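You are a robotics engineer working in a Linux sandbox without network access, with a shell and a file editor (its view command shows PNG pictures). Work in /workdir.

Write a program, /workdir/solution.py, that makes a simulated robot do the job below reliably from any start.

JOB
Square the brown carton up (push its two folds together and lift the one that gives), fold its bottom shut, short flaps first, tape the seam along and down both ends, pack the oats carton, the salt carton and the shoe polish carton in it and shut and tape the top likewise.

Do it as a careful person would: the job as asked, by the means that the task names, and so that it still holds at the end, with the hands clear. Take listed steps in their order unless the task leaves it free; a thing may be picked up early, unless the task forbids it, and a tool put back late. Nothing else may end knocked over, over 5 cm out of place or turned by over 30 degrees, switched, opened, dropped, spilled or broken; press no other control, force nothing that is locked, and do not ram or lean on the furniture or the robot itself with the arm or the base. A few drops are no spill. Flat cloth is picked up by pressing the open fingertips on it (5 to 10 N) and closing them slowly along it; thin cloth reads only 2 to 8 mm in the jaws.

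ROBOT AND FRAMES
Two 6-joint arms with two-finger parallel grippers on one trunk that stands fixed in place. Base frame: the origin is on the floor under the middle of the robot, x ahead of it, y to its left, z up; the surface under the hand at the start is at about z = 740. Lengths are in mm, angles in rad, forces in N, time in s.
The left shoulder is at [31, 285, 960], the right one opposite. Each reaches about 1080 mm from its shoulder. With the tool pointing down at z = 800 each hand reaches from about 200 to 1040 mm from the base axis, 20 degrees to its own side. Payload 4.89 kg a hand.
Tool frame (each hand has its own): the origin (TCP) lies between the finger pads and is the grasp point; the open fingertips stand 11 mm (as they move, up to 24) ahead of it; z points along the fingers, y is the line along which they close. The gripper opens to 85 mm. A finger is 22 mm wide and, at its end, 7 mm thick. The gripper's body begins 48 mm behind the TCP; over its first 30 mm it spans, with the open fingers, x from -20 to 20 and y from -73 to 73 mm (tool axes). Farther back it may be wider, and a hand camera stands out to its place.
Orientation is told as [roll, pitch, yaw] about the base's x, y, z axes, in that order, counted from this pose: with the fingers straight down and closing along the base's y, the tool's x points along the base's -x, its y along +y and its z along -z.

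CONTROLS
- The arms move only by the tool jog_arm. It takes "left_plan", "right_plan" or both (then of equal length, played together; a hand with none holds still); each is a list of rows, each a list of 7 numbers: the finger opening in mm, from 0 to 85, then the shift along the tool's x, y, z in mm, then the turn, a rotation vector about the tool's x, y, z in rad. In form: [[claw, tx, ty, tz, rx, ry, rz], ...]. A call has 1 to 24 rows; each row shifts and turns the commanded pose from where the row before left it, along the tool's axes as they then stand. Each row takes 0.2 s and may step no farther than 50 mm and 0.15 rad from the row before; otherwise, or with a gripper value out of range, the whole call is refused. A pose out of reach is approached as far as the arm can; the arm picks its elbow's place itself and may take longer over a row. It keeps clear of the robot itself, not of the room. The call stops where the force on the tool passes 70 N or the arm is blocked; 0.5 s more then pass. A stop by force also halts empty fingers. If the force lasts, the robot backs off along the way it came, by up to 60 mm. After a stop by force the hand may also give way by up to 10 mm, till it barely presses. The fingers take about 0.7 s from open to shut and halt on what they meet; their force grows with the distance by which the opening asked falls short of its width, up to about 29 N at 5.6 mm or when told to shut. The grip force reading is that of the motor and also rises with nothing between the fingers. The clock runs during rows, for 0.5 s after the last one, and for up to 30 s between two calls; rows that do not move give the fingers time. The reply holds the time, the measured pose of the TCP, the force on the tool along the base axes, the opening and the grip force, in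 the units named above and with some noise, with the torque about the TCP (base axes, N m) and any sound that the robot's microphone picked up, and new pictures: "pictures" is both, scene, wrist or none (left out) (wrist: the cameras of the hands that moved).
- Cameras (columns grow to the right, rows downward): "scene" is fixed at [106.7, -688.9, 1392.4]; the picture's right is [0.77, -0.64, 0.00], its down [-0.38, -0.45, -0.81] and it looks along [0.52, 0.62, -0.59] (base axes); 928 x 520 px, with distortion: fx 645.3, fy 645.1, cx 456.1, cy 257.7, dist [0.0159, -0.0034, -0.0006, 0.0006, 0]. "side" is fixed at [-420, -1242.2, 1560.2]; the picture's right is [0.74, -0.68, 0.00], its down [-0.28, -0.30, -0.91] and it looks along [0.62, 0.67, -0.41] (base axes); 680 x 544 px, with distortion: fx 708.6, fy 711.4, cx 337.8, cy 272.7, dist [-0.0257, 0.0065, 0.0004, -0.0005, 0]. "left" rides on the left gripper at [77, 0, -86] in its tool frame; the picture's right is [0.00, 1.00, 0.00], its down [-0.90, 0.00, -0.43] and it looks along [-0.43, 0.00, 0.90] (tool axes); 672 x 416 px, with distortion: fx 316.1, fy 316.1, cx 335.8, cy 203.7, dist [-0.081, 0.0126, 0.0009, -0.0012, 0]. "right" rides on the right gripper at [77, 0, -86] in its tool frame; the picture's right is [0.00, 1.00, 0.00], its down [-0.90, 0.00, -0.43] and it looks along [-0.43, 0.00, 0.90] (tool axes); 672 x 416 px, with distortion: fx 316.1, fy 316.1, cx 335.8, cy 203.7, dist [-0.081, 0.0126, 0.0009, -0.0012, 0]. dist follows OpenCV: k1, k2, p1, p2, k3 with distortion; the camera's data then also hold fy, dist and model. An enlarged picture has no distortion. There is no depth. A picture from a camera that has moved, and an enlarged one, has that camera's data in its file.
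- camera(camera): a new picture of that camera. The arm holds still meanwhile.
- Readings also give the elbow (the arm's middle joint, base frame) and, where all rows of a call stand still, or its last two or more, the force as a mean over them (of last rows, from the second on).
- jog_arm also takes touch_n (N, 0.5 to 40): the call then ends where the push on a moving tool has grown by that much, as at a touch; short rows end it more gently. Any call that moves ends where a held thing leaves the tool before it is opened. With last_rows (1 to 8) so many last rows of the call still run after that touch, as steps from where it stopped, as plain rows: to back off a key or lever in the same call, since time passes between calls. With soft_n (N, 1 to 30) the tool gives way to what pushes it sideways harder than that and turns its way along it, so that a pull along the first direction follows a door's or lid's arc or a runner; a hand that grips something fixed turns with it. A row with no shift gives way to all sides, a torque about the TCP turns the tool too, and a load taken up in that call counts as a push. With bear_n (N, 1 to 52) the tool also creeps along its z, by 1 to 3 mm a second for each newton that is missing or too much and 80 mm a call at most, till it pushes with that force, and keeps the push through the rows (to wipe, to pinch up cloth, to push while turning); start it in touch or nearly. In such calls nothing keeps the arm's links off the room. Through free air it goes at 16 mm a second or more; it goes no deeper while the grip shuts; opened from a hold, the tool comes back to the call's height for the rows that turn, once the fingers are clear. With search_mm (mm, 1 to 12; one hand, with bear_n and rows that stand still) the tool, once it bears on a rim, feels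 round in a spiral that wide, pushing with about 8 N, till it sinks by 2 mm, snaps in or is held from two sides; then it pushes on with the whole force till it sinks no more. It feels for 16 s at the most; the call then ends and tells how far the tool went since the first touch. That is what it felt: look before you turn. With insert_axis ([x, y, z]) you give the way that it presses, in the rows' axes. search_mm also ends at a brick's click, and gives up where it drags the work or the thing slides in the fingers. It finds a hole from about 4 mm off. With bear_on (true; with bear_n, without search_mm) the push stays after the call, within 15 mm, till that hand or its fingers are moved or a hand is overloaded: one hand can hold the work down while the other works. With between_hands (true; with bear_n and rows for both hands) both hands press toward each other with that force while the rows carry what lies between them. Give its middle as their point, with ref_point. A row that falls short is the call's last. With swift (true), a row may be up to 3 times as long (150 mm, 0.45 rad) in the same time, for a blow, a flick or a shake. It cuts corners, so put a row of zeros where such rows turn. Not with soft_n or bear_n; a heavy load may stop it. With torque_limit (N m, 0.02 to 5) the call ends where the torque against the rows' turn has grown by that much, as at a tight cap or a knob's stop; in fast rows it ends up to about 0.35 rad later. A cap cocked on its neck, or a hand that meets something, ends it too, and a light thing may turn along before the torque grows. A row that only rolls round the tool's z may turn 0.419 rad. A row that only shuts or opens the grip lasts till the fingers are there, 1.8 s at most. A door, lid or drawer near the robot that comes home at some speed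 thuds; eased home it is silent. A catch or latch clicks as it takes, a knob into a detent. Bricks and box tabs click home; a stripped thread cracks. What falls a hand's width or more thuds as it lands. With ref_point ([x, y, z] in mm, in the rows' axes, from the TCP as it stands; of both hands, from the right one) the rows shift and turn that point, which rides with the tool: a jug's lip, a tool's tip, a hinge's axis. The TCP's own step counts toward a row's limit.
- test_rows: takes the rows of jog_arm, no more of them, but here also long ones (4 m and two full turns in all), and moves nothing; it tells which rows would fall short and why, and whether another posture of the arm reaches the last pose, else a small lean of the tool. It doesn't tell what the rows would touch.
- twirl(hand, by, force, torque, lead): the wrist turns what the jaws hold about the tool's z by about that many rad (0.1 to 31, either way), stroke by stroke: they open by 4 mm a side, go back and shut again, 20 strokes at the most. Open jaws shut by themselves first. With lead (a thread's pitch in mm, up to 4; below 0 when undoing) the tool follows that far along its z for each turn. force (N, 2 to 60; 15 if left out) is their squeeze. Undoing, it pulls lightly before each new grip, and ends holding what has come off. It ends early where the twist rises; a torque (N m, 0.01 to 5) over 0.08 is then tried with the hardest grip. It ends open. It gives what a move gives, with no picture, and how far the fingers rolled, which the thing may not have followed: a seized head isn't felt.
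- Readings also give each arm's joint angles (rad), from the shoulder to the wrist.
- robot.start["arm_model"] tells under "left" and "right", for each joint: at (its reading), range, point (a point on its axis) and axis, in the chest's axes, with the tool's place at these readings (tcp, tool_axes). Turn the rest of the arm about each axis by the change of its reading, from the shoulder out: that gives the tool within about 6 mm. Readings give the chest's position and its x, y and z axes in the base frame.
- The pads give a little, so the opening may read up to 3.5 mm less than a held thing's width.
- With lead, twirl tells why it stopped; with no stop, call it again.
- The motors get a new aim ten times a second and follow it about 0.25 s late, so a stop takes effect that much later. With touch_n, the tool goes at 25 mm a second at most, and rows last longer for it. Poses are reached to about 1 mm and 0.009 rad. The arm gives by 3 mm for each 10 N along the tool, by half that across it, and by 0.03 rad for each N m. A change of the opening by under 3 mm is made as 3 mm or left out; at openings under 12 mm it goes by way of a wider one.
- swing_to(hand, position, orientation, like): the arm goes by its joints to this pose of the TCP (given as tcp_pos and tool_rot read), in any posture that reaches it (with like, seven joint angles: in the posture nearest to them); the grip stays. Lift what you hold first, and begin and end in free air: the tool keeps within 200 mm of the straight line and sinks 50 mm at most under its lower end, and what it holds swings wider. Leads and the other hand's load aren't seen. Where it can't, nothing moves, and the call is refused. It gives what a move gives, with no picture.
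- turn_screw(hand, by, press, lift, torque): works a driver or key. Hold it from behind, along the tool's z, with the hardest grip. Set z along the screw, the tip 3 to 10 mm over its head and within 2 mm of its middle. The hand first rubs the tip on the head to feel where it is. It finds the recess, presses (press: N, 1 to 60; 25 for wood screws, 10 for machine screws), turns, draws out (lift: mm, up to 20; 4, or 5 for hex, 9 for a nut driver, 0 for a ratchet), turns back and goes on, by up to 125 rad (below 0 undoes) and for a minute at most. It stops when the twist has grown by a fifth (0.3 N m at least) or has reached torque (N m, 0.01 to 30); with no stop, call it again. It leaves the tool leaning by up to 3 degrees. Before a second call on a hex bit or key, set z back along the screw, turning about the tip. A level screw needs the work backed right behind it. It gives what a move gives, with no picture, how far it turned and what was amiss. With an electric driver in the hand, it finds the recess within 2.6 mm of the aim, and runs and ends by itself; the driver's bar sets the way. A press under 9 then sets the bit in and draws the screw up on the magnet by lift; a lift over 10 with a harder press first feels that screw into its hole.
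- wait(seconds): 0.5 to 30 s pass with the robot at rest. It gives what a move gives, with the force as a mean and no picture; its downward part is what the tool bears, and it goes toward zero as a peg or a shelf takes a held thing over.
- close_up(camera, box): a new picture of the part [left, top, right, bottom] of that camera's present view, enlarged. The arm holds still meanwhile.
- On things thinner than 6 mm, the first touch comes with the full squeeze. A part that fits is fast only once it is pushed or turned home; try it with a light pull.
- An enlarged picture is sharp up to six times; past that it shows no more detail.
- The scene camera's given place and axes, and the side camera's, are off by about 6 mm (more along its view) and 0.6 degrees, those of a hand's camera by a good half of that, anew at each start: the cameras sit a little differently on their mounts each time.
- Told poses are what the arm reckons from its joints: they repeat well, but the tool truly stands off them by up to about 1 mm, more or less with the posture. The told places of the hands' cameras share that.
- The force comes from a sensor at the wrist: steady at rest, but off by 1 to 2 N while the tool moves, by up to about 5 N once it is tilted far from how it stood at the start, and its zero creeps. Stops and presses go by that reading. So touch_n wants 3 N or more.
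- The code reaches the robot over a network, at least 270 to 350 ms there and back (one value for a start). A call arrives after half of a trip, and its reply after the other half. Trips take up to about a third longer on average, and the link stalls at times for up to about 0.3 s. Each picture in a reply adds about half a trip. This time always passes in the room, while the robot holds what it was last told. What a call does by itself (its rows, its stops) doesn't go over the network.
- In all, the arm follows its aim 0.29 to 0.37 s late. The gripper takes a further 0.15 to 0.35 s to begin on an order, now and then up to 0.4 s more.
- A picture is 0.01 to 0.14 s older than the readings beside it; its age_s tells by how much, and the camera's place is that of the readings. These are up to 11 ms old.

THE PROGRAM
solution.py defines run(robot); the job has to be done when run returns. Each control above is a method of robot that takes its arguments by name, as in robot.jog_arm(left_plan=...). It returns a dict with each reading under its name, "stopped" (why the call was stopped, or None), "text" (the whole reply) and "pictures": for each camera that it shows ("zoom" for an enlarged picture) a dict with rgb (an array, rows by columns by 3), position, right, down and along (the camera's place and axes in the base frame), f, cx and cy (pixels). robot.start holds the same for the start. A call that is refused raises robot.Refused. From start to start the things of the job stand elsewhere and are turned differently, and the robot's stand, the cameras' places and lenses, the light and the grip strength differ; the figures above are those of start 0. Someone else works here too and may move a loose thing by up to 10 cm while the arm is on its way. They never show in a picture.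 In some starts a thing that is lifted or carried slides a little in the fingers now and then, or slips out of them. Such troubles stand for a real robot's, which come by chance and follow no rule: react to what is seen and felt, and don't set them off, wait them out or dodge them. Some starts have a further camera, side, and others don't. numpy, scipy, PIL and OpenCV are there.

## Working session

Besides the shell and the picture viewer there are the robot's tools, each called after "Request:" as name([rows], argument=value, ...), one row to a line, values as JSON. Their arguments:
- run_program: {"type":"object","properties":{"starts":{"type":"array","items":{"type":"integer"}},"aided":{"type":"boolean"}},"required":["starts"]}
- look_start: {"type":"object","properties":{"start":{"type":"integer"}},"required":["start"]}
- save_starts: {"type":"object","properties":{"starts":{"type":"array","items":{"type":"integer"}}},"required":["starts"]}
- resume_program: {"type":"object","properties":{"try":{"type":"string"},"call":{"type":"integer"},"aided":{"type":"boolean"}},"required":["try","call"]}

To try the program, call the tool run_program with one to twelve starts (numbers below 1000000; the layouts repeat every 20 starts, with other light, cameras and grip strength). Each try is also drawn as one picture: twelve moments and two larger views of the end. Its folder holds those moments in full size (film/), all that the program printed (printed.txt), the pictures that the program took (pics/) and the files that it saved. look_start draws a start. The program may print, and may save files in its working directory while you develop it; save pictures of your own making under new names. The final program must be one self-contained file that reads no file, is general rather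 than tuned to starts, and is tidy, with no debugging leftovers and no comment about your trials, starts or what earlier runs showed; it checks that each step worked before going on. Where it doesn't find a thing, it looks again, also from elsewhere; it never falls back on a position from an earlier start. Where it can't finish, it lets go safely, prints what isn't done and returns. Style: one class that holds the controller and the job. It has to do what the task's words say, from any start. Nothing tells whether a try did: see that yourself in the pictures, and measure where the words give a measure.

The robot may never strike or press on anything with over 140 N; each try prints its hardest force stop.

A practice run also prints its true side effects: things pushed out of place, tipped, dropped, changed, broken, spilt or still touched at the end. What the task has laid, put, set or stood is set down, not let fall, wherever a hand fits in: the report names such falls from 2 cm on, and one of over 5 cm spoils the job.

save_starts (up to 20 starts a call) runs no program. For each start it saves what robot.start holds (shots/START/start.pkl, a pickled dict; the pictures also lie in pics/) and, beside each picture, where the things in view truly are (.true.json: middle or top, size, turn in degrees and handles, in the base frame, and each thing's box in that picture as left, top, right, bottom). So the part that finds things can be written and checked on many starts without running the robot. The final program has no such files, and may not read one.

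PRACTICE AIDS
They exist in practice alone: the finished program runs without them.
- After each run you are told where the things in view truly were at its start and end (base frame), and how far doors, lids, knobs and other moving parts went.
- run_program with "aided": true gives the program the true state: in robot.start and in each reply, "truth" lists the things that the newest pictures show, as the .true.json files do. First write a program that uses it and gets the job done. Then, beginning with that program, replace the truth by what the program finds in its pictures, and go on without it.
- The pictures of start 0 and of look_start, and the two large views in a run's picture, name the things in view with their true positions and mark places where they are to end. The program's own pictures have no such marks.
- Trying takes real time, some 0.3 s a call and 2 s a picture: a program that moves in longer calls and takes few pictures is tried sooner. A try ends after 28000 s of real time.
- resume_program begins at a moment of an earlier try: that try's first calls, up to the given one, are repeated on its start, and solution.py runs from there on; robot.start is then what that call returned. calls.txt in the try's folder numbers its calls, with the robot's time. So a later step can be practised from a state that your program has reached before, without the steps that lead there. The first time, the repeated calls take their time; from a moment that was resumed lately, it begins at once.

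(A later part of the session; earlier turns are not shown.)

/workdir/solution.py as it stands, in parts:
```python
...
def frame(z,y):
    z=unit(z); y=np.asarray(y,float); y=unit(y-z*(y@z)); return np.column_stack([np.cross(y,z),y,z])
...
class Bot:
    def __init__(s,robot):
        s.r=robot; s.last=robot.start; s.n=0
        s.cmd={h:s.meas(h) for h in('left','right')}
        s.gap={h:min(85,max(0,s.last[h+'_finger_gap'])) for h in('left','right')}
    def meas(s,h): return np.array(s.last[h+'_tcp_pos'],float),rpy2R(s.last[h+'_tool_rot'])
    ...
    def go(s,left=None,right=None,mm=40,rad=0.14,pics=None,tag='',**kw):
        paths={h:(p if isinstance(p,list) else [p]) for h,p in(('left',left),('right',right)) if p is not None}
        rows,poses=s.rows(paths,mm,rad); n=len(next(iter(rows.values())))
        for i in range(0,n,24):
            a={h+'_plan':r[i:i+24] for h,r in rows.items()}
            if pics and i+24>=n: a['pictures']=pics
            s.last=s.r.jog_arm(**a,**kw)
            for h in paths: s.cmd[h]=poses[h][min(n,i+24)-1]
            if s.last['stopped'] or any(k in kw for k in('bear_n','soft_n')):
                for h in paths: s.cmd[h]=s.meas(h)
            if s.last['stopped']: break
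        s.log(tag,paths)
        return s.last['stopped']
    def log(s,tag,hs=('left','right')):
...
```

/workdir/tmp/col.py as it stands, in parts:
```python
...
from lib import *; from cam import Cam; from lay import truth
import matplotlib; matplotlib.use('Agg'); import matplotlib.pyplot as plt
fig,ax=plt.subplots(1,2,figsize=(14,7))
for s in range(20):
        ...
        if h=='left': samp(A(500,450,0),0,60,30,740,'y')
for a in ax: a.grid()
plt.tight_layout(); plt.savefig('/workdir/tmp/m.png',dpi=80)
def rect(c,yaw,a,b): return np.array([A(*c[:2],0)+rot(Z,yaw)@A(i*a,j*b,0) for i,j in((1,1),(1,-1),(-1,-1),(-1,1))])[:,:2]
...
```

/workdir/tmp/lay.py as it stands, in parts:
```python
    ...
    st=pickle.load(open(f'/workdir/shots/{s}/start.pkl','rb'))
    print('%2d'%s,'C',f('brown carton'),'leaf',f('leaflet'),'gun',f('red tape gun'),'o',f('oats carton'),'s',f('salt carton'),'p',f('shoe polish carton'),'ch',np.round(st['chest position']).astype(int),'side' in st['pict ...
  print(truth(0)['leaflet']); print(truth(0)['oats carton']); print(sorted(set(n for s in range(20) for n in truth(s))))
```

View /workdir/tmp/m.png

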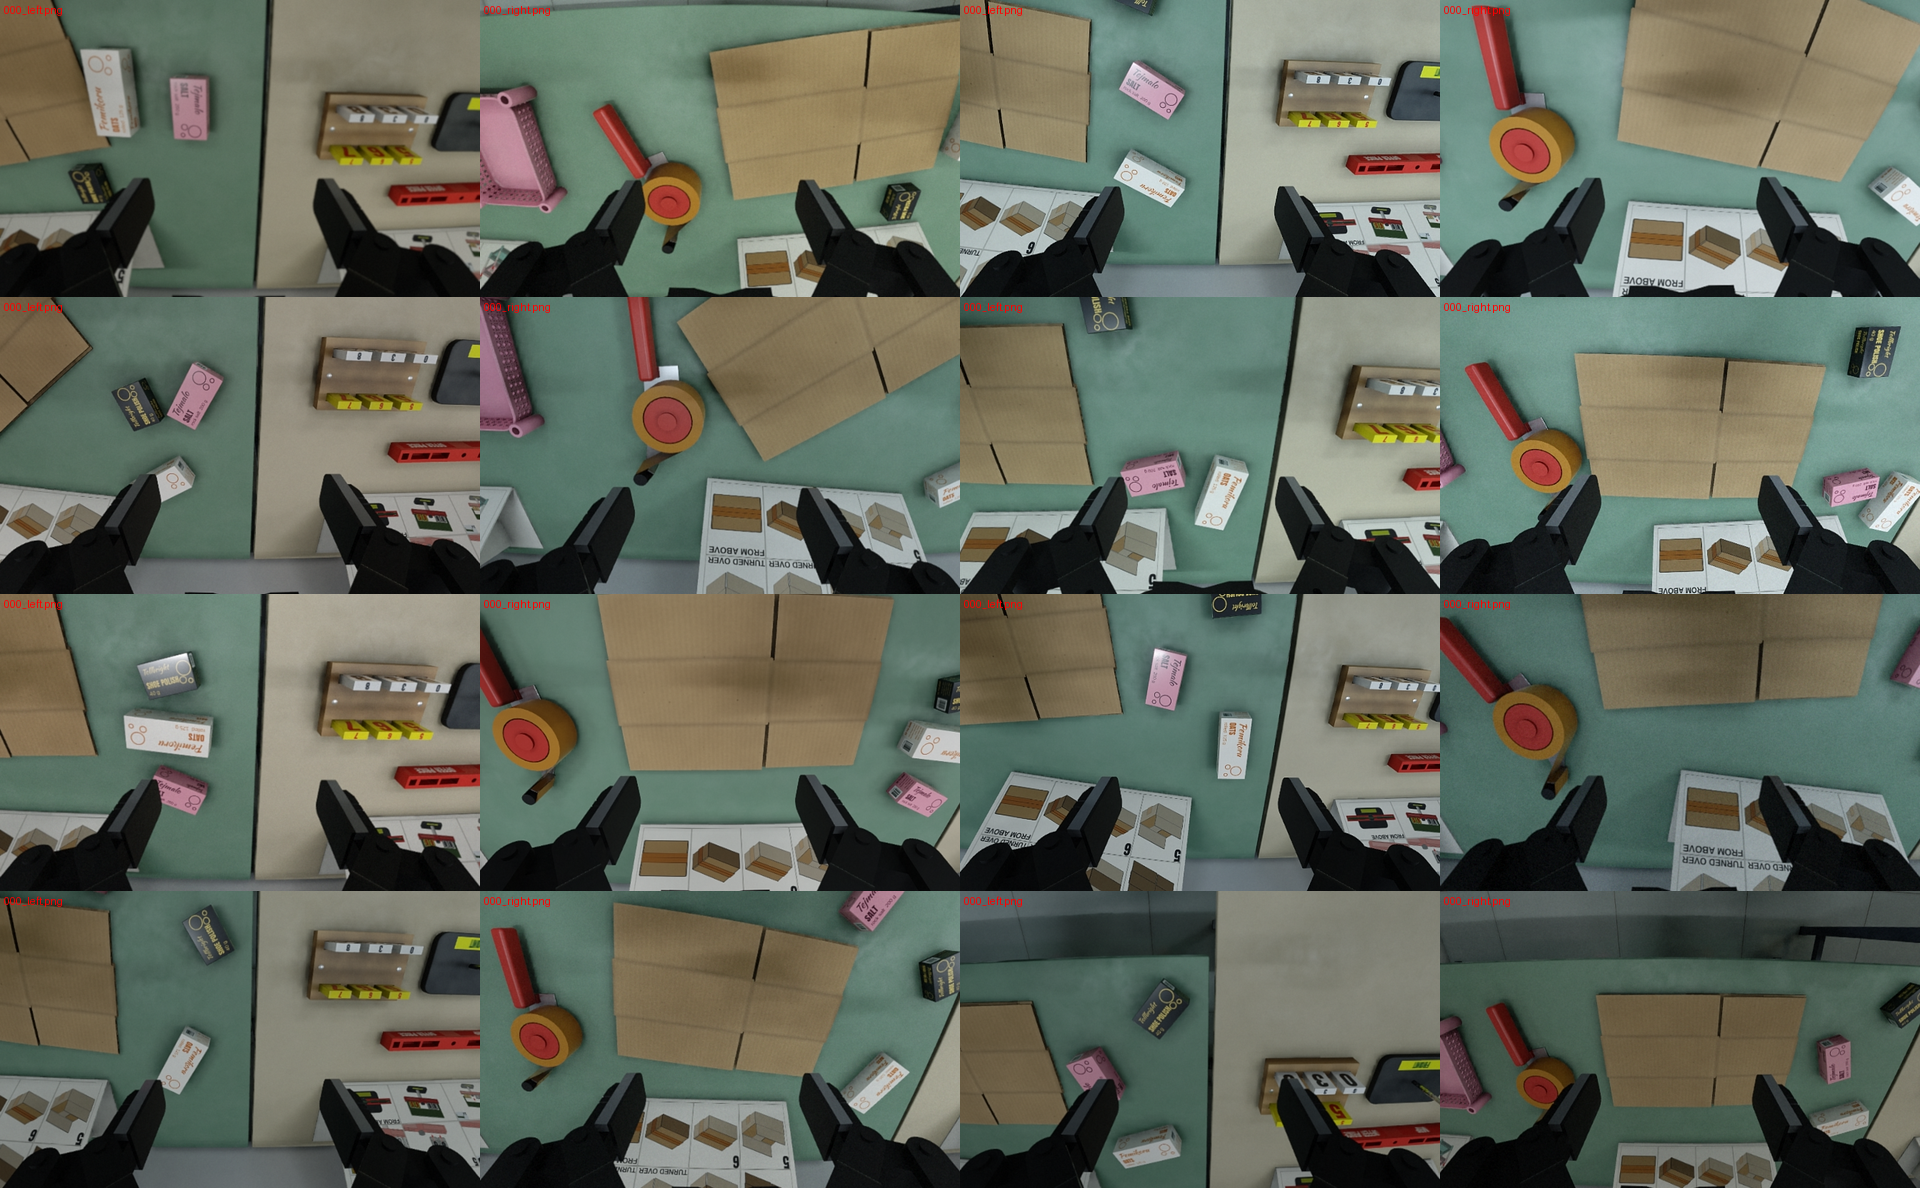

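```bash
cd /workdir; python - <<'E'
s=open('tmp/col.py').read()
s=s.replace("import matplotlib; matplotlib.use('Agg'); import matplotlib.pyplot as plt\nfig,ax=plt.subplots(1,2,figsize=(14,7))",
"""COL={'brown':(30,80,150),'g':(0,160,0),'c':(200,200,0),'m':(255,0,255),'k':(0,0,0),'r':(0,0,255),'orange':(0,150,255),'y':(0,220,220)}
class Ax:
    def __init__(s):
        s.im=np.full((500,600,3),255,np.uint8)
        for t in np.arange(-2,2.1,.5):
            x,y=s.p(t,t); cv2.line(s.im,(x,0),(x,500),(200,200,200)); cv2.line(s.im,(0,y),(600,y),(200,200,200)); cv2.putText(s.im,'%.1f'%t,(x,495),0,.4,0); cv2.putText(s.im,'%.1f'%t,(0,y),0,.4,0)
    def p(s,x,y): return int(150+x*230),int(130-y*230)
    def plot(s,x,y,_,c,ms):
        for a,b in zip(x,y): cv2.circle(s.im,s.p(a,b),0,COL[c],-1)
ax=[Ax(),Ax()]""")
s=s.replace("for a in ax: a.grid()\nplt.tight_layout(); plt.savefig('/workdir/tmp/m.png',dpi=80)","cv2.imwrite('/workdir/tmp/p.png',np.hstack([a.im for a in ax]))")
open('tmp/col.py','w').write(s)
E
python tmp/col.py
```

```text
0 spot   43 carton   28 finger room [152.  72.  60.]
1 spot  -19 carton    9 finger room [ 68.  68. 104.]
2 spot   22 carton   42 finger room [109.  87.  77.]
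3 spot  164 carton   73 finger room [93. 47. 26.]
4 spot   46 carton   41 finger room [ 37.  69. 223.]
5 spot   46 carton   63 finger room [71. 54. 59.]
6 spot   44 carton   77 finger room [30. 61. 34.]
7 spot   41 carton   52 finger room [101.  81.  72.]
8 spot   44 carton   35 finger room [24. 52. 27.]
9 spot   15 carton   55 finger room [111.  61.  53.]
10 spot   30 carton   52 finger room [105.  88.  90.]
11 spot   89 carton   24 finger room [181. 130. 146.]
12 spot   65 carton   66 finger room [108.  55. 117.]
13 spot   -7 carton   32 finger room [74. 85. 70.]
14 spot    7 carton   47 finger room [118. 110. 119.]
15 spot   49 carton   17 finger room [71. 60. 48.]
16 spot   -6 carton   34 finger room [128.  57.  62.]
17 spot  -15 carton   25 finger room [105.  85.  77.]
18 spot   73 carton   19 finger room [55. 91. 64.]
19 spot   43 carton   29 finger room [152.  60.  48.]
```

View /workdir/tmp/p.png

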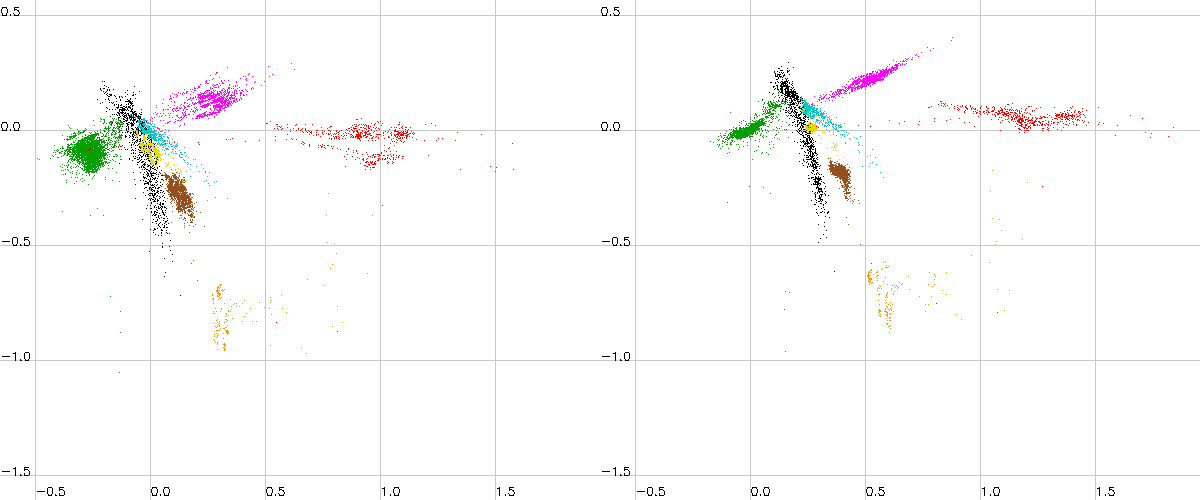

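```bash
cd /workdir; mkdir -p src; cat > src/a_head.py <<'E'
"""Square a flat carton up, tape its bottom, pack three goods in it and tape its top.

Lengths are in mm, forces in N and angles in degrees unless a name says otherwise.
A pose is (position, axes) or (position, axes, finger opening).
The carton's axes: u along its length towards the right hand, v across it, z up.
"""
import cv2
import numpy as np
from scipy.optimize import least_squares
from scipy.spatial.transform import Rotation

X, Y, Z = np.eye(3)
HANDS = ("left", "right")
DOWN = np.diag([-1.0, 1.0, -1.0])

# The carton: half sizes over the walls, and each flap's hinge (out from and over the middle).
HALF_LENGTH, HALF_WIDTH, HALF_HEIGHT = 123.7, 88.3, 50.5
LONG_WALL, SHORT_WALL, FLAP = 240.0, 170.0, 86.0
SHORT_HINGE, LONG_HINGE = (122.0, 46.0), (86.5, 50.5)
SHUT = 52.5
HALF_FLAT = (LONG_WALL + SHORT_WALL) / 2
SEAM_YAW = -45.0

# The tape gun in its own axes: x from the handle to the roller, z along the roll's axle.
GUN_LYING = 29.0
GUN_GRIP = np.array([38.0, 0.0, 2.0])
GUN_ROLL = np.array([127.0, 26.0, 0.0])
GUN_ROLLER = np.array([231.0, -33.0, 0.0])

# What a pixel shows.
HIDDEN, OTHER, TABLE, CARD, RED, AMBER, PINK, WHITE, DARK = range(9)

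# Each good's size and the pixel kinds of its faces.
GOODS = {
    "salt": ((95.0, 52.0, 36.0), (PINK,)),
    "oats": ((130.0, 55.0, 40.0), (WHITE,)),
    "shoe polish": ((75.0, 52.0, 30.0), (DARK, OTHER)),
}

# Top views of the table: corner, cells along x and y, and a cell's size.
MAP_CORNER, MAP_CELLS, CELL = np.array([250.0, -900.0]), (280, 470), 3.0


def unit(vector):
    return np.asarray(vector, float) / np.linalg.norm(vector)


def turn(axis, degrees):
    return Rotation.from_rotvec(unit(axis) * np.radians(degrees)).as_matrix()


def cos(degrees):
    return np.cos(np.radians(degrees))


def sin(degrees):
    return np.sin(np.radians(degrees))


def heading(yaw):
    return np.array([cos(yaw), sin(yaw), 0.0])


def wrap(degrees, middle=0.0, period=360.0):
    return (degrees - middle + period / 2) % period - period / 2 + middle


def leaning(camera_side, lean=0.0):
    """Tool axes with the fingers down and the wrist leaning towards the camera's side."""
    x = cos(lean) * camera_side - sin(lean) * Z
    z = -sin(lean) * camera_side - cos(lean) * Z
    return np.column_stack([x, np.cross(z, x), z])


def tip_reach(gap):
    """How far the fingertips stand ahead of the TCP."""
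    return np.sqrt(57.0 ** 2 - (gap / 2 - 5) ** 2) - 33.0


def tip_at(point, axes, gap, x=0.0, y=0.0, back=0.0):
    """The pose that brings a point of the fingers, given from their tips, to a place."""
    return point - axes @ np.array([x, y, tip_reach(gap) - back]), axes, gap


def shifted(pose, shift):
    return (pose[0] + shift, *pose[1:])


def looking(place, target):
    """The pose that puts a hand's camera at a place, with the target clear above the fingers."""
    away = place - target
    slant = np.degrees(np.arctan2(np.hypot(*away[:2]), away[2]))
    axes = leaning(unit(away * [1, 1, 0]), slant - 15.0)
    return place - axes @ np.array([77.0, 0.0, -86.0]), axes, 85.0


def box_faces(low, high):
    """The six faces of a box between two corners."""
    corners = np.array([[x, y, z] for x in (low[0], high[0]) for y in (low[1], high[1])
                        for z in (low[2], high[2])], float)
    return corners[[[0, 1, 3, 2], [4, 5, 7, 6], [0, 1, 5, 4], [2, 3, 7, 6], [0, 2, 6, 4], [1, 3, 7, 5]]]


def flat_faces():
    """The upper layer of the flat carton, from its middle on the table."""
    faces = []
    for length, near, far in ((206.5, -50.5, 50.5), (202.5, -136.5, -50.5), (202.5, 50.5, 136.5)):
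        faces.append([[-length, near, 5.0], [length, near, 9.0], [length, far, 9.0], [-length, far, 5.0]])
    return np.array(faces)


def carton_faces(upper, lower):
    """Walls and flaps of the squared carton about its middle; flap angles go +u, -u, +v, -v."""
    faces = []
    for out, angle in zip((X, -X, Y, -Y), upper):
        along = np.cross(Z, out)
        short = out[0] != 0
        depth, half = (HALF_LENGTH, HALF_WIDTH) if short else (HALF_WIDTH, HALF_LENGTH)
        height = (SHORT_HINGE if short else LONG_HINGE)[1]
        strips = [(out * depth - HALF_HEIGHT * Z, out * depth + HALF_HEIGHT * Z, half - 1.5)]
        for up, fold in ((Z, angle), (-Z, lower)):
            hinge = out * (depth - 1.0) + height * up
            strips.append((hinge, hinge + FLAP * (cos(fold) * up - sin(fold) * out), half - 5.0))
        for start, end, width in strips:
            faces.append([start - width * along, start + width * along,
                          end + width * along, end - width * along])
    return np.array(faces)


def gun_faces():
    """The gun's red parts, handle and hub, in its own axes."""
    rim = [GUN_ROLL + 33.0 * heading(yaw) + 26.0 * Z for yaw in range(0, 400, 20)]
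    hub = [[GUN_ROLL + 26.0 * Z, *rim[i:i + 3]] for i in range(0, 18, 2)]
    return np.concatenate([box_faces((-62, -10, -15), (64, 10, 15)), hub])


def placed(faces, x, y, z, yaw):
    return faces @ turn(Z, yaw).T + np.array([x, y, z])


def patch(half_x, half_y, middle=(0.0, 0.0)):
    """Points about 10 mm apart that cover a rectangle."""
    xs, ys = (np.linspace(-half, half, int(half / 5) + 2) for half in (half_x, half_y))
    return np.array([[middle[0] + x, middle[1] + y, 0.0] for x in xs for y in ys])


E
cat > src/b_move.py <<'E'
class CartonPacker:
    """Controller and job."""

    def __init__(self, robot):
        self.robot = robot
        self.reading = robot.start
        self.aim = {hand: self.pose(hand) for hand in HANDS}
        self.gap = {hand: 85.0 for hand in HANDS}
        self.held = {hand: None for hand in HANDS}
        self.mount = {hand: np.zeros(6) for hand in HANDS}
        self.green = {}
        self.table = 740.0

    # ------------------------------------------------------------------ moving

    def pose(self, hand):
        axes = Rotation.from_euler("xyz", self.reading[hand + "_tool_rot"]).as_matrix() @ DOWN
        return np.array(self.reading[hand + "_tcp_pos"], float), axes

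    def force(self, hand):
        return np.array(self.reading[hand + "_ft_force"], float)

    def split(self, paths, step):
        """Cut the hands' way points into an equal number of short steps."""
        steps = {hand: [] for hand in paths}
        last = {hand: (*self.aim[hand], self.gap[hand]) for hand in paths}
        for index in range(max(map(len, paths.values()))):
            legs, count = {}, 1
            for hand, path in paths.items():
                goal = (*path[min(index, len(path) - 1)], last[hand][2])[:3]
                shift = goal[0] - last[hand][0]
                spin = Rotation.from_matrix(last[hand][1].T @ goal[1]).as_rotvec()
                count = max(count, int(np.ceil(max(np.linalg.norm(shift) / step, np.linalg.norm(spin) / 0.14))))
                legs[hand] = goal, shift, spin
            for hand, (goal, shift, spin) in legs.items():
                position, axes, _ = last[hand]
                for part in np.arange(1, count + 1) / count:
                    steps[hand].append((position + part * shift,
                                        axes @ Rotation.from_rotvec(part * spin).as_matrix(), goal[2]))
                last[hand] = goal
        return steps

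    def rows(self, hand, steps):
        rows = []
        for position, axes, gap in steps:
            before, was = self.aim[hand]
            spin = Rotation.from_matrix(was.T @ axes).as_rotvec()
            rows.append([float(value) for value in (gap, *(was.T @ (position - before)), *spin)])
            self.aim[hand], self.gap[hand] = (position, axes), float(gap)
        return rows

    def move(self, left=None, right=None, step=40.0, touch=None, loaded=False):
        """Move through way points; True if a touch of that many newtons ended the move.

        A loaded move keeps the aim, and so the push; any other takes the reached pose as the aim.
        """
        paths = {hand: path if isinstance(path, list) else [path]
                 for hand, path in zip(HANDS, (left, right)) if path is not None}
        options = {} if touch is None else {"touch_n": touch}
        restarts = 0
        while all(paths.values()):
            steps = self.split(paths, step)
            plans = {hand + "_plan": self.rows(hand, path[:24]) for hand, path in steps.items()}
            self.reading = self.robot.jog_arm(**plans, **options)
            stop, done = self.reading["stopped"], 24
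            if stop:
                self.aim = {hand: self.pose(hand) for hand in HANDS}
                if "left the tool" not in stop:
                    if touch is None:
                        raise RuntimeError("an arm was stopped: " + stop)
                    return True
                restarts += 1
                if restarts > 3 or any(self.held.values()):
                    raise RuntimeError("a held thing left the fingers")
                done = int(np.argmin(sum(
                    np.array([self.distance(pose, self.aim[hand]) for pose in path[:24]])
                    for hand, path in steps.items())))
            elif not loaded:
                missed = max(self.distance(self.pose(hand), self.aim[hand]) for hand in steps)
                self.aim.update({hand: self.pose(hand) for hand in steps})
                if missed > 25.0:
                    raise RuntimeError("a pose is out of reach")
            paths = {hand: path[done:] for hand, path in steps.items()}
        return False

    @staticmethod
    def distance(first, second):
        angle = Rotation.from_matrix(first[1].T @ second[1]).magnitude()
        return np.linalg.norm(first[0] - second[0]) + 150.0 * angle

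    def flight(self, hand, goal, height):
        """Way points up, across and down to a pose, turning the way that the wrist can go."""
        ends = []
        for position, axes in (self.aim[hand], goal[:2]):
            hinge = np.cross(-Z, axes[:, 2])
            lean = hinge * np.arccos(np.clip(-axes[2, 2], -1, 1)) / max(np.linalg.norm(hinge), 1e-9)
            side = -Rotation.from_rotvec(-lean).apply(axes[:, 0])
            yaw = wrap(np.degrees(np.arctan2(side[1], side[0])), -25.0)
            ends.append(np.r_[position[:2], max(position[2], height), lean, yaw])
        path = [(ends[0][:3], self.aim[hand][1])]
        for state in np.linspace(*ends, 5)[1:]:
            axes = Rotation.from_rotvec(state[3:6]).as_matrix() @ turn(Z, state[6]) @ DOWN
            path.append((state[:3], axes, *goal[2:]))
        return path + [goal]

    def travel(self, left=None, right=None, clear=330.0):
        """Take the hands to poses, crossing at least so high over the table."""
        self.move(**{hand: self.flight(hand, goal, self.table + clear)
                     for hand, goal in zip(HANDS, (left, right)) if goal is not None}, step=48.0)

    def grip(self, hand, gap):
        """Open or shut the fingers and return the opening that they reach."""
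        self.move(**{hand: (*self.aim[hand], gap)}, loaded=True)
        return self.reading[hand + "_finger_gap"]

E
cat > src/c_see.py <<'E'
    # ------------------------------------------------------------------ seeing

    def view(self, hand):
        return self.read_picture(hand, self.robot.camera(camera=hand)["pictures"][hand])

    def read_picture(self, hand, picture):
        """A hand camera's picture with its geometry and the kind of each pixel."""
        view = {
            "hand": hand,
            "place": np.array(picture["position"], float),
            "axes": np.array([picture[key] for key in ("right", "down", "along")], float),
            "focal": np.array([picture["f"], picture.get("fy", picture["f"])]),
            "centre": np.array([picture["cx"], picture["cy"]]),
            "lens": picture.get("dist", (0.0,) * 5),
        }
        colour = np.log(cv2.GaussianBlur(np.float32(picture["rgb"]), (0, 0), 0.7) + 4.0)
        light = colour[..., 1]
        tone = np.dstack([colour[..., 0] - light, colour[..., 2] - light, light])
        greenish = tone[(tone[..., 0] < -0.15) & (tone[..., 1] < 0.02) & (light > 3.8)]
        if len(greenish) > 0.04 * light.size or hand not in self.green:
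            self.green[hand] = np.median(greenish, axis=0)
        red, blue, light = np.moveaxis(tone - self.green[hand], 2, 0)
        kinds = np.full(light.shape, OTHER, np.uint8)
        kinds[light > 0.15] = WHITE
        kinds[light < -0.55] = DARK
        kinds[(red < 0.15) & (red + blue < 0.17) & (blue > -0.17) & (light > -0.9)] = TABLE
        kinds[(red > 0.24) & (blue < -0.08) & (light > -1.2)] = CARD
        kinds[(red > 0.36) & (blue > 0.12)] = PINK
        kinds[(red > 0.4) & (blue < -0.48)] = AMBER
        kinds[(red > 0.72) & (blue > -0.25) & (blue < 0.25 * red)] = RED
        position, axes = self.pose(hand)
        inner = self.reading[hand + "_finger_gap"] / 2
        tip = tip_reach(2 * inner)
        for side in (1, -1):
            finger = [[x * half, side * y, z] for x in (1, -1) for half, y, z in (
                (14, inner - 3, tip + 3), (14, inner + 11, tip + 3), (22, inner + 26, tip - 40),
                (22, inner - 12, tip - 45), (22, 78, -55), (22, 0, -62))]
            hull = cv2.convexHull(np.int32(self.project(view, position + finger @ axes.T)))
            cv2.fillConvexPoly(kinds, hull, HIDDEN)
        view["kinds"] = kinds
        return view

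    def project(self, view, points):
        """Pixels of points in the base frame."""
        mount = self.mount[view["hand"]]
        axes = Rotation.from_rotvec(np.radians(mount[3:])).as_matrix() @ view["axes"]
        local = (points - view["place"]) @ axes.T + mount[:3]
        x, y = np.moveaxis(np.clip(local[..., :2] / np.maximum(local[..., 2:], 1.0), -4, 4), -1, 0)
        k1, k2, p1, p2, _ = view["lens"]
        square = np.minimum(x * x + y * y, 2.5)
        gain = 1 + k1 * square + k2 * square ** 2
        bent = np.stack([x * gain + 2 * p1 * x * y + p2 * (square + 2 * x * x),
                         y * gain + 2 * p2 * x * y + p1 * (square + 2 * y * y)], axis=-1)
        return bent * view["focal"] + view["centre"]

    def kinds_at(self, view, points):
        column, row = np.moveaxis(np.rint(self.project(view, points)).astype(int), -1, 0)
        rows, columns = view["kinds"].shape
        seen = (column >= 0) & (column < columns) & (row >= 0) & (row < rows)
        return np.where(seen, view["kinds"][np.clip(row, 0, rows - 1), np.clip(column, 0, columns - 1)], HIDDEN)

    def grid(self, height):
        cells = np.moveaxis(np.indices(MAP_CELLS), 0, -1) * CELL + MAP_CORNER
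        return np.dstack([cells, np.full(MAP_CELLS, self.table + height)])

    def top_views(self, views, height):
        """What each view shows on the map's cells at a height over the table."""
        grid = self.grid(height)
        return np.array([self.kinds_at(view, grid) for view in views])

    @staticmethod
    def share(tops, kinds):
        return np.isin(tops, kinds).sum(axis=0) / np.maximum((tops != HIDDEN).sum(axis=0), 1)

    @staticmethod
    def edge_points(faces):
        parts = np.linspace(0.08, 0.92, 8)[:, None]
        return (faces[:, :, None] + parts * (np.roll(faces, -1, axis=1) - faces)[:, :, None]).reshape(-1, 3)

    def match_outline(self, view, faces, sides, reach):
        """Pair the points on a model's outline with the nearest edges across it in a view."""
        points = self.edge_points(faces)
        pixels = self.project(view, points)
        along = np.repeat(np.diff(pixels.reshape(-1, 8, 2)[:, ::7], axis=1)[:, 0], 8, axis=0)
        length = np.linalg.norm(along, axis=1)
        normals = along[:, ::-1] * [1, -1] / np.maximum(length, 1e-6)[:, None]
        shape = np.zeros(view["kinds"].shape, np.float32)
        for polygon in pixels.reshape(len(faces), -1, 2):
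            corners = np.int32(np.round(cv2.convexHull(np.float32(polygon)) * 8))
            cv2.fillConvexPoly(shape, corners, 1.0, shift=3)

        def across(image, offsets):
            at = np.float32(pixels[:, None] + offsets[:, None] * normals[:, None])
            return cv2.remap(image, at[..., 0], at[..., 1], cv2.INTER_LINEAR)

        cover = across(shape, np.array([-2.5, 2.5]))
        normals *= np.sign(cover[:, 0] - cover[:, 1])[:, None]
        outline = (abs(cover[:, 0] - cover[:, 1]) > 0.9) & (length > 4)
        outline &= across(np.float32(view["kinds"] != HIDDEN), np.array([-4.0, 4.0])).min(axis=1) > 0.9
        offsets = np.arange(-reach - 3, reach + 3.1, 0.5)
        profile = across(sides, offsets)
        steps = cv2.filter2D(profile, -1, np.float32([[1] * 6 + [0] + [-1] * 6]) / 12)[:, 6:-6]
        best = np.argmax(steps - 0.15 * abs(offsets[6:-6]) / reach, axis=1)
        found = np.flatnonzero(outline & (steps[np.arange(len(best)), best] > 0.62))
        edges = pixels[found] + offsets[6:-6][best[found], None] * normals[found]
        return found, normals[found], edges, int(outline.sum())

    def fit(self, views, model, guess, spread, inside, outside, reaches=(12, 8, 5, 3)):
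        """Fit a model's outline to the views; gives its values and the share of it that was met."""
        sides = [np.float32(np.isin(view["kinds"], inside)) - np.isin(view["kinds"], outside) for view in views]
        values = guess = np.array(guess, float)

        def misses(values):
            points = self.edge_points(model(values))
            return [((self.project(view, points[found]) - edges) * normals).sum(axis=1)
                    for view, (found, normals, edges, _) in zip(views, matches)]

        def cost(values):
            softened = np.concatenate(misses(values)) / scale
            return np.r_[np.sign(softened) * np.sqrt(np.log1p(softened ** 2)), 0.7 * (values - guess) / spread]

        for reach in reaches:
            faces, scale = model(values), max(1.0, reach / 4)
            matches = [self.match_outline(view, faces, image, reach) for view, image in zip(views, sides)]
            values = values + least_squares(lambda change: cost(values + change), np.zeros(len(guess)),
                                            x_scale=spread, max_nfev=12).x
        met = sum((abs(miss) < 2.0).sum() for miss in misses(values))
        return values, met / max(sum(match[3] for match in matches), 30)

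    @staticmethod
    def best_matches(layers, yaws, count):
        """Places (x, y, yaw) where patterns of points lie best on maps; layers are (map, points, weight)."""
        scores = []
        for yaw in yaws:
            score = 0.0
            for image, points, weight in layers:
                cells = np.rint(points @ turn(Z, yaw).T / CELL).astype(int)
                half = abs(cells).max()
                kernel = np.zeros((2 * half + 1,) * 2, np.float32)
                np.add.at(kernel, (cells[:, 0] + half, cells[:, 1] + half), weight / len(points))
                score = score + cv2.filter2D(np.float32(image), -1, kernel, borderType=cv2.BORDER_CONSTANT)
            scores.append(score)
        scores, places = np.array(scores), []
        for _ in range(count):
            index, row, column = np.unravel_index(np.argmax(scores), scores.shape)
            places.append(np.r_[MAP_CORNER + CELL * np.array([row, column]), yaws[index]])
            scores[:, max(row - 12, 0):row + 13, max(column - 12, 0):column + 13] = -np.inf
        return places

    @staticmethod
    def border(half_x, half_y):
        points = patch(half_x, half_y)
        return points[(abs(points[:, :2]) > [half_x - 1, half_y - 1]).any(axis=1)]

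    def find_flat(self, views, calibrate=False):
        """Middle and yaw of the flat carton; it can also serve to true up the cameras' mounts."""
        card = self.share(self.top_views(views, 7.0), (CARD,))
        layers = [(card, patch(200, 131), 1.0), (card, self.border(214, 145), -0.5)]
        guess = self.best_matches(layers, np.arange(-180.0, 0.0, 4.0), 1)[0]

        def model(values):
            if calibrate:
                self.mount = {"left": values[3:9], "right": values[9:]}
            return placed(flat_faces(), values[0], values[1], self.table, values[2])

        spread = [15.0, 15.0, 5.0] + calibrate * 2 * [2.5, 2.5, 3.0, 0.3, 0.3, 0.3]
        guess = np.r_[guess, self.mount["left"], self.mount["right"]][:len(spread)]
        values, met = self.fit(views, model, guess, spread, (CARD,), (TABLE, OTHER, WHITE, PINK))
        model(values)
        return values[:3] if met > 0.6 else None

    def find_good(self, views, name, near=None):
        """Middle and yaw of a good that lies on the table."""
        size, colours = GOODS[name]
        half = np.array(size) / 2
        tops = self.top_views(views, size[2])
        table = self.share(tops, (TABLE,))
        colour = self.share(tops, colours)
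        if near is not None:
            colour = colour - (np.linalg.norm(self.grid(0.0)[..., :2] - near[:2], axis=2) > 160)
        layers = [(colour, patch(*half[:2] - 3), 1.0), (table, patch(*half[:2] - 3), -1.0),
                  (table, self.border(*half[:2] + 10), 1.0)]
        faces = box_faces(-half, half)

        def model(values):
            return placed(faces, values[0], values[1], self.table + half[2], values[2])

        best, best_score = None, 0.0
        for guess in self.best_matches(layers, np.arange(0.0, 180.0, 10.0), 2):
            values, met = self.fit(views, model, guess, [10.0, 10.0, 10.0],
                                   (OTHER, PINK, WHITE, DARK, AMBER, RED), (TABLE, CARD), (8, 5, 3))
            top = placed(patch(*half[:2] - 4), values[0], values[1], self.table + size[2], values[2])
            seen = np.array([self.kinds_at(view, top) for view in views]).ravel()
            coloured = self.share(seen, colours)
            if met > 0.55 and coloured > 0.35 and met + coloured > best_score:
                best, best_score = values, met + coloured
        return best

    def find_gun(self, views):
        """Handle's middle and yaw of the tape gun that lies on the table."""
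        tops = self.top_views(views, GUN_LYING + 22.0)
        red, amber = self.share(tops, (RED,)), self.share(tops, (AMBER,))
        ring = np.array([GUN_ROLL + 44.0 * heading(yaw) for yaw in range(0, 360, 10)])
        layers = [(red, patch(58, 5), 1.0), (red, patch(20, 20, GUN_ROLL), 1.0), (amber, ring, 1.0)]
        guess = self.best_matches(layers, np.arange(-180.0, 180.0, 6.0), 1)[0]
        values, met = self.fit(
            views, lambda values: placed(gun_faces(), values[0], values[1], self.table + GUN_LYING, values[2]),
            guess, [10.0, 10.0, 5.0], (RED,), (TABLE, CARD, AMBER, OTHER, WHITE), (8, 5, 3))
        return values if met > 0.55 else None

E
cat > dev.py <<'E'

import pickle
def run(robot):
    p=CartonPacker(robot); out=[]
    def shot():
        for h in HANDS:
            r=robot.camera(camera=h); out.append((h,r['pictures'][h],{k:v for k,v in p.reading.items() if k not in('pictures','truth')},r.get('truth')))
    P=lambda *a: np.array(a,float)
    p.travel(looking(P(620,330,1280),P(620,170,740)),looking(P(620,-640,1280),P(620,-480,740))); shot()
    p.travel(looking(P(620,60,1280),P(620,-130,740)),looking(P(620,-400,1280),P(620,-250,740))); shot()
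    p.travel(looking(P(380,60,1200),P(620,-170,740)),looking(P(380,-400,1200),P(620,-230,740))); shot()
    pickle.dump(out,open('survey.pkl','wb'))
E
cat > mk.sh <<'E'
#!/bin/bash
cat src/*.py "$@" > solution.py
E
./mk.sh dev.py; python -c "import solution"
```

```text
(no output)
```

Request:
run_program(starts=[1,3,4,6], aided=true)

```text
start 1: the program ran to its end; ended at 12 s after 9 calls; force stops 0; side effects: none; picture: runs/026_start1/film.png
truly, at the start (base frame, mm): brown carton middle [650.0, -183.0, 742.0], turned -81.0 degrees; oats carton middle [666.0, -9.0, 760.0], turned 177.0 degrees; brown carton inside top [606.0, -190.0, 828.0], turned -81.0 degrees; salt carton middle [691.0, 111.0, 758.0], turned -3.0 degrees; shoe polish carton middle [841.0, -98.0, 755.0], turned -175.0 degrees; brown carton right bottom flap middle [593.0, -399.0, 745.0], turned to -0.0 degrees (shut 90.0, open 0.0); brown carton back bottom flap middle [584.0, -365.0, 752.0], turned to 0.0 degrees (shut 90.0, open 0.0); brown carton right wall middle [682.0, -385.0, 745.0], turned to 2.0 degrees (shut 90.0, open 0.0); brown carton back wall middle [677.0, -351.0, 752.0], turned to 178.0 degrees (shut 90.0, open 0.0); eight tile middle [690.0, 360.0, 777.0], turned -90.0 degrees; seven tile middle [760.0, 360.0, 777.0], turned -90.0 degrees; red tape gun middle [772.0, -584.0, 769.0], turned 22.0 degrees; brown carton right top flap middle [771.0, -371.0, 745.0], turned to -0.0 degrees (shut 90.0, open 0.0); three tile middle [690.0, 410.0, 777.0], turned -90.0 degrees; brown carton back top flap middle [769.0, -336.0, 752.0], turned to 0.0 degrees (shut 90.0, open 0.0); six tile middle [760.0, 410.0, 777.0], turned -90.0 degrees
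truly, at the end (base frame, mm): brown carton middle [650.0, -183.0, 742.0], turned -81.0 degrees; oats carton middle [666.0, -9.0, 760.0], turned 177.0 degrees; brown carton inside top [606.0, -190.0, 828.0], turned -81.0 degrees; salt carton middle [691.0, 111.0, 758.0], turned -3.0 degrees; shoe polish carton middle [841.0, -98.0, 755.0], turned -175.0 degrees; brown carton back bottom flap middle [584.0, -365.0, 752.0], turned to 0.0 degrees (shut 90.0, open 0.0); brown carton right bottom flap middle [593.0, -399.0, 745.0], turned to -0.0 degrees (shut 90.0, open 0.0); brown carton front bottom flap middle [558.0, -197.0, 742.0], turned to 0.0 degrees (shut 90.0, open 0.0); brown carton left bottom flap middle [556.0, -162.0, 749.0], turned to 0.0 degrees (shut 90.0, open 0.0); brown carton back wall middle [677.0, -351.0, 752.0], turned to 178.0 degrees (shut 90.0, open 0.0)
truly, parts that move: brown carton right bottom flap turns from 90 (shut) to 0 (open) degrees: -0 at the start, -0 to -0 on the way, -0 at the end; brown carton back bottom flap turns from 90 (shut) to 0 (open) degrees: 0 at the start, 0 to 0 on the way, 0 at the end; brown carton right wall turns from 90 (shut) to 0 (open) degrees: 2 at the start, 2 to 2 on the way, 2 at the end; brown carton back wall turns from 90 (shut) to 0 (open) degrees: 178 at the start, 178 to 178 on the way, 178 at the end; brown carton right top flap turns from 90 (shut) to 0 (open) degrees: -0 at the start, -0 to -0 on the way, -0 at the end; brown carton back top flap turns from 90 (shut) to 0 (open) degrees: 0 at the start, 0 to 0 on the way, 0 at the end; brown carton front bottom flap turns from 90 (shut) to 0 (open) degrees: 0 at the start, 0 to 0 on the way, 0 at the end; brown carton left bottom flap turns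 from 90 (shut) to 0 (open) degrees: 0 at the start, 0 to 0 on the way, 0 at the end

start 3: the program ran to its end; ended at 14 s after 9 calls; force stops 0; side effects: none; picture: runs/026_start3/film.png
truly, at the start (base frame, mm): brown carton middle [529.0, -165.0, 742.0], turned -58.0 degrees; oats carton middle [839.0, 87.0, 760.0], turned 120.0 degrees; brown carton inside top [492.0, -189.0, 828.0], turned -58.0 degrees; salt carton middle [660.0, 174.0, 758.0], turned 149.0 degrees; shoe polish carton middle [675.0, 75.0, 755.0], turned -161.0 degrees; red tape gun middle [668.0, -507.0, 769.0], turned 1.0 degrees; brown carton right wall middle [639.0, -338.0, 745.0], turned to 2.0 degrees (shut 90.0, open 0.0); brown carton back wall middle [620.0, -308.0, 752.0], turned to 178.0 degrees (shut 90.0, open 0.0); brown carton right bottom flap middle [563.0, -386.0, 745.0], turned to -0.0 degrees (shut 90.0, open 0.0); seven tile middle [660.0, 410.0, 777.0], turned -90.0 degrees; brown carton back bottom flap middle [541.0, -359.0, 752.0], turned to 0.0 degrees (shut 90.0, open 0.0); eight tile middle [590.0, 410.0, 777.0], turned -90.0 degrees; brown carton right top flap middle [715.0, -290.0, 745.0], turned to -0.0 degrees (shut 90.0, open 0.0); brown carton back top flap middle [699.0, -258.0, 752.0], turned to 0.0 degrees (shut 90.0, open 0.0); six tile middle [660.0, 460.0, 777.0], turned -90.0 degrees; three tile middle [590.0, 460.0, 777.0], turned -90.0 degrees
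truly, at the end (base frame, mm): brown carton middle [529.0, -165.0, 742.0], turned -58.0 degrees; oats carton middle [839.0, 87.0, 760.0], turned 120.0 degrees; brown carton inside top [492.0, -189.0, 828.0], turned -58.0 degrees; salt carton middle [660.0, 174.0, 758.0], turned 149.0 degrees; shoe polish carton middle [675.0, 75.0, 755.0], turned -161.0 degrees; brown carton back bottom flap middle [541.0, -359.0, 752.0], turned to 0.0 degrees (shut 90.0, open 0.0); brown carton right bottom flap middle [563.0, -386.0, 745.0], turned to -0.0 degrees (shut 90.0, open 0.0); brown carton front bottom flap middle [450.0, -215.0, 742.0], turned to 0.0 degrees (shut 90.0, open 0.0); brown carton left wall middle [511.0, -135.0, 749.0], turned to 2.0 degrees (shut 90.0, open 0.0); brown carton back wall middle [620.0, -308.0, 752.0], turned to 178.0 degrees (shut 90.0, open 0.0); brown carton left bottom flap middle [435.0, -183.0, 749.0], turned to 0.0 degrees (shut 90.0, open 0.0); brown carton left top flap middle [587.0, -87.0, 749.0], turned to 0.0 degrees (shut 90.0, open 0.0); brown carton right wall middle [639.0, -338.0, 745.0], turned to 2.0 degrees (shut 90.0, open 0.0); brown carton front top flap middle [609.0, -115.0, 742.0], turned to 0.0 degrees (shut 90.0, open 0.0)
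truly, parts that move: brown carton right wall turns from 90 (shut) to 0 (open) degrees: 2 at the start, 2 to 2 on the way, 2 at the end; brown carton back wall turns from 90 (shut) to 0 (open) degrees: 178 at the start, 178 to 178 on the way, 178 at the end; brown carton right bottom flap turns from 90 (shut) to 0 (open) degrees: -0 at the start, -0 to -0 on the way, -0 at the end; brown carton back bottom flap turns from 90 (shut) to 0 (open) degrees: 0 at the start, 0 to 0 on the way, 0 at the end; brown carton right top flap turns from 90 (shut) to 0 (open) degrees: -0 at the start, -0 to -0 on the way, -0 at the end; brown carton back top flap turns from 90 (shut) to 0 (open) degrees: 0 at the start, 0 to 0 on the way, 0 at the end; brown carton front bottom flap turns from 90 (shut) to 0 (open) degrees: 0 at the start, 0 to 0 on the way, 0 at the end; brown carton left wall turns from 90 (shut) to 0 (open) degrees: 2 at the start, 2 to 2 on the way, 2 at the end

start 4: the program ran to its end; ended at 13 s after 9 calls; force stops 0; side effects: none; picture: runs/026_start4/film.png
truly, at the start (base frame, mm): brown carton middle [695.0, -115.0, 742.0], turned -92.0 degrees; oats carton middle [840.0, 231.0, 760.0], turned -16.0 degrees; brown carton inside top [650.0, -114.0, 828.0], turned -92.0 degrees; salt carton middle [799.0, 119.0, 758.0], turned -76.0 degrees; shoe polish carton middle [538.0, 75.0, 755.0], turned 5.0 degrees; brown carton back bottom flap middle [595.0, -282.0, 752.0], turned to 0.0 degrees (shut 90.0, open 0.0); brown carton back wall middle [689.0, -285.0, 752.0], turned to 178.0 degrees (shut 90.0, open 0.0); brown carton right bottom flap middle [598.0, -317.0, 745.0], turned to -0.0 degrees (shut 90.0, open 0.0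); brown carton right wall middle [688.0, -320.0, 745.0], turned to 2.0 degrees (shut 90.0, open 0.0); brown carton front bottom flap middle [601.0, -112.0, 742.0], turned to 0.0 degrees (shut 90.0, open 0.0); brown carton left bottom flap middle [606.0, -77.0, 749.0], turned to 0.0 degrees (shut 90.0, open 0.0); brown carton left wall middle [696.0, -80.0, 749.0], turned to 2.0 degrees (shut 90.0, open 0.0); eight tile middle [640.0, 460.0, 777.0], turned -90.0 degrees; brown carton back top flap middle [783.0, -288.0, 752.0], turned to 0.0 degrees (shut 90.0, open 0.0); seven tile middle [710.0, 460.0, 777.0], turned -90.0 degrees; brown carton right top flap middle [778.0, -323.0, 745.0], turned to -0.0 degrees (shut 90.0, open 0.0)
truly, at the end (base frame, mm): brown carton middle [695.0, -115.0, 742.0], turned -92.0 degrees; oats carton middle [840.0, 231.0, 760.0], turned -16.0 degrees; brown carton inside top [650.0, -114.0, 828.0], turned -92.0 degrees; salt carton middle [799.0, 119.0, 758.0], turned -76.0 degrees; shoe polish carton middle [538.0, 75.0, 755.0], turned 5.0 degrees; brown carton back bottom flap middle [595.0, -282.0, 752.0], turned to 0.0 degrees (shut 90.0, open 0.0); brown carton right bottom flap middle [598.0, -317.0, 745.0], turned to -0.0 degrees (shut 90.0, open 0.0); brown carton left bottom flap middle [606.0, -77.0, 749.0], turned to 0.0 degrees (shut 90.0, open 0.0); brown carton front bottom flap middle [601.0, -112.0, 742.0], turned to 0.0 degrees (shut 90.0, open 0.0)
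truly, parts that move: brown carton back bottom flap turns from 90 (shut) to 0 (open) degrees: 0 at the start, 0 to 0 on the way, 0 at the end; brown carton back wall turns from 90 (shut) to 0 (open) degrees: 178 at the start, 178 to 178 on the way, 178 at the end; brown carton right bottom flap turns from 90 (shut) to 0 (open) degrees: -0 at the start, -0 to -0 on the way, -0 at the end; brown carton right wall turns from 90 (shut) to 0 (open) degrees: 2 at the start, 2 to 2 on the way, 2 at the end; brown carton front bottom flap turns from 90 (shut) to 0 (open) degrees: 0 at the start, 0 to 0 on the way, 0 at the end; brown carton left bottom flap turns from 90 (shut) to 0 (open) degrees: 0 at the start, 0 to 0 on the way, 0 at the end; brown carton left wall turns from 90 (shut) to 0 (open) degrees: 2 at the start, 2 to 2 on the way, 2 at the end; brown carton back top flap turns from 90 (shut) to 0 (open) degrees: 0 at the start, 0 to 0 on the way, 0 at the end

start 6: the program ran to its end; ended at 13 s after 9 calls; force stops 0; side effects: none; picture: runs/026_start6/film.png
truly, at the start (base frame, mm): brown carton middle [645.0, -230.0, 742.0], turned -90.0 degrees; oats carton middle [727.0, 35.0, 760.0], turned -97.0 degrees; brown carton inside top [600.0, -230.0, 828.0], turned -90.0 degrees; salt carton middle [844.0, 33.0, 758.0], turned 64.0 degrees; shoe polish carton middle [638.0, 44.0, 755.0], turned 102.0 degrees; brown carton back wall middle [645.0, -400.0, 752.0], turned to 178.0 degrees (shut 90.0, open 0.0); brown carton back bottom flap middle [551.0, -400.0, 752.0], turned to 0.0 degrees (shut 90.0, open 0.0); brown carton right wall middle [645.0, -435.0, 745.0], turned to 2.0 degrees (shut 90.0, open 0.0); brown carton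 back top flap middle [739.0, -400.0, 752.0], turned to 0.0 degrees (shut 90.0, open 0.0); eight tile middle [640.0, 310.0, 777.0], turned -90.0 degrees; brown carton right bottom flap middle [555.0, -435.0, 745.0], turned to -0.0 degrees (shut 90.0, open 0.0); seven tile middle [710.0, 310.0, 777.0], turned -90.0 degrees; brown carton right top flap middle [735.0, -435.0, 745.0], turned to -0.0 degrees (shut 90.0, open 0.0); brown carton left wall middle [645.0, -195.0, 749.0], turned to 2.0 degrees (shut 90.0, open 0.0); brown carton front bottom flap middle [551.0, -230.0, 742.0], turned to 0.0 degrees (shut 90.0, open 0.0); brown carton front top flap middle [739.0, -230.0, 742.0], turned to 0.0 degrees (shut 90.0, open 0.0)
truly, at the end (base frame, mm): brown carton middle [645.0, -230.0, 742.0], turned -90.0 degrees; oats carton middle [727.0, 35.0, 760.0], turned -97.0 degrees; brown carton inside top [600.0, -230.0, 828.0], turned -90.0 degrees; salt carton middle [844.0, 33.0, 758.0], turned 64.0 degrees; shoe polish carton middle [638.0, 44.0, 755.0], turned 102.0 degrees; brown carton back bottom flap middle [551.0, -400.0, 752.0], turned to 0.0 degrees (shut 90.0, open 0.0); brown carton right bottom flap middle [555.0, -435.0, 745.0], turned to -0.0 degrees (shut 90.0, open 0.0); brown carton front bottom flap middle [551.0, -230.0, 742.0], turned to 0.0 degrees (shut 90.0, open 0.0); brown carton left bottom flap middle [555.0, -195.0, 749.0], turned to 0.0 degrees (shut 90.0, open 0.0); brown carton back wall middle [645.0, -400.0, 752.0], turned to 178.0 degrees (shut 90.0, open 0.0); brown carton right wall middle [645.0, -435.0, 745.0], turned to 2.0 degrees (shut 90.0, open 0.0)
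truly, parts that move: brown carton back wall turns from 90 (shut) to 0 (open) degrees: 178 at the start, 178 to 178 on the way, 178 at the end; brown carton back bottom flap turns from 90 (shut) to 0 (open) degrees: 0 at the start, 0 to 0 on the way, 0 at the end; brown carton right wall turns from 90 (shut) to 0 (open) degrees: 2 at the start, 2 to 2 on the way, 2 at the end; brown carton back top flap turns from 90 (shut) to 0 (open) degrees: 0 at the start, 0 to 0 on the way, 0 at the end; brown carton right bottom flap turns from 90 (shut) to 0 (open) degrees: -0 at the start, -0 to -0 on the way, -0 at the end; brown carton right top flap turns from 90 (shut) to 0 (open) degrees: -0 at the start, -0 to -0 on the way, -0 at the end; brown carton left wall turns from 90 (shut) to 0 (open) degrees: 2 at the start, 2 to 2 on the way, 2 at the end; brown carton front bottom flap turns from 90 (shut) to 0 (open) degrees: 0 at the start, 0 to 0 on the way, 0 at the end
```

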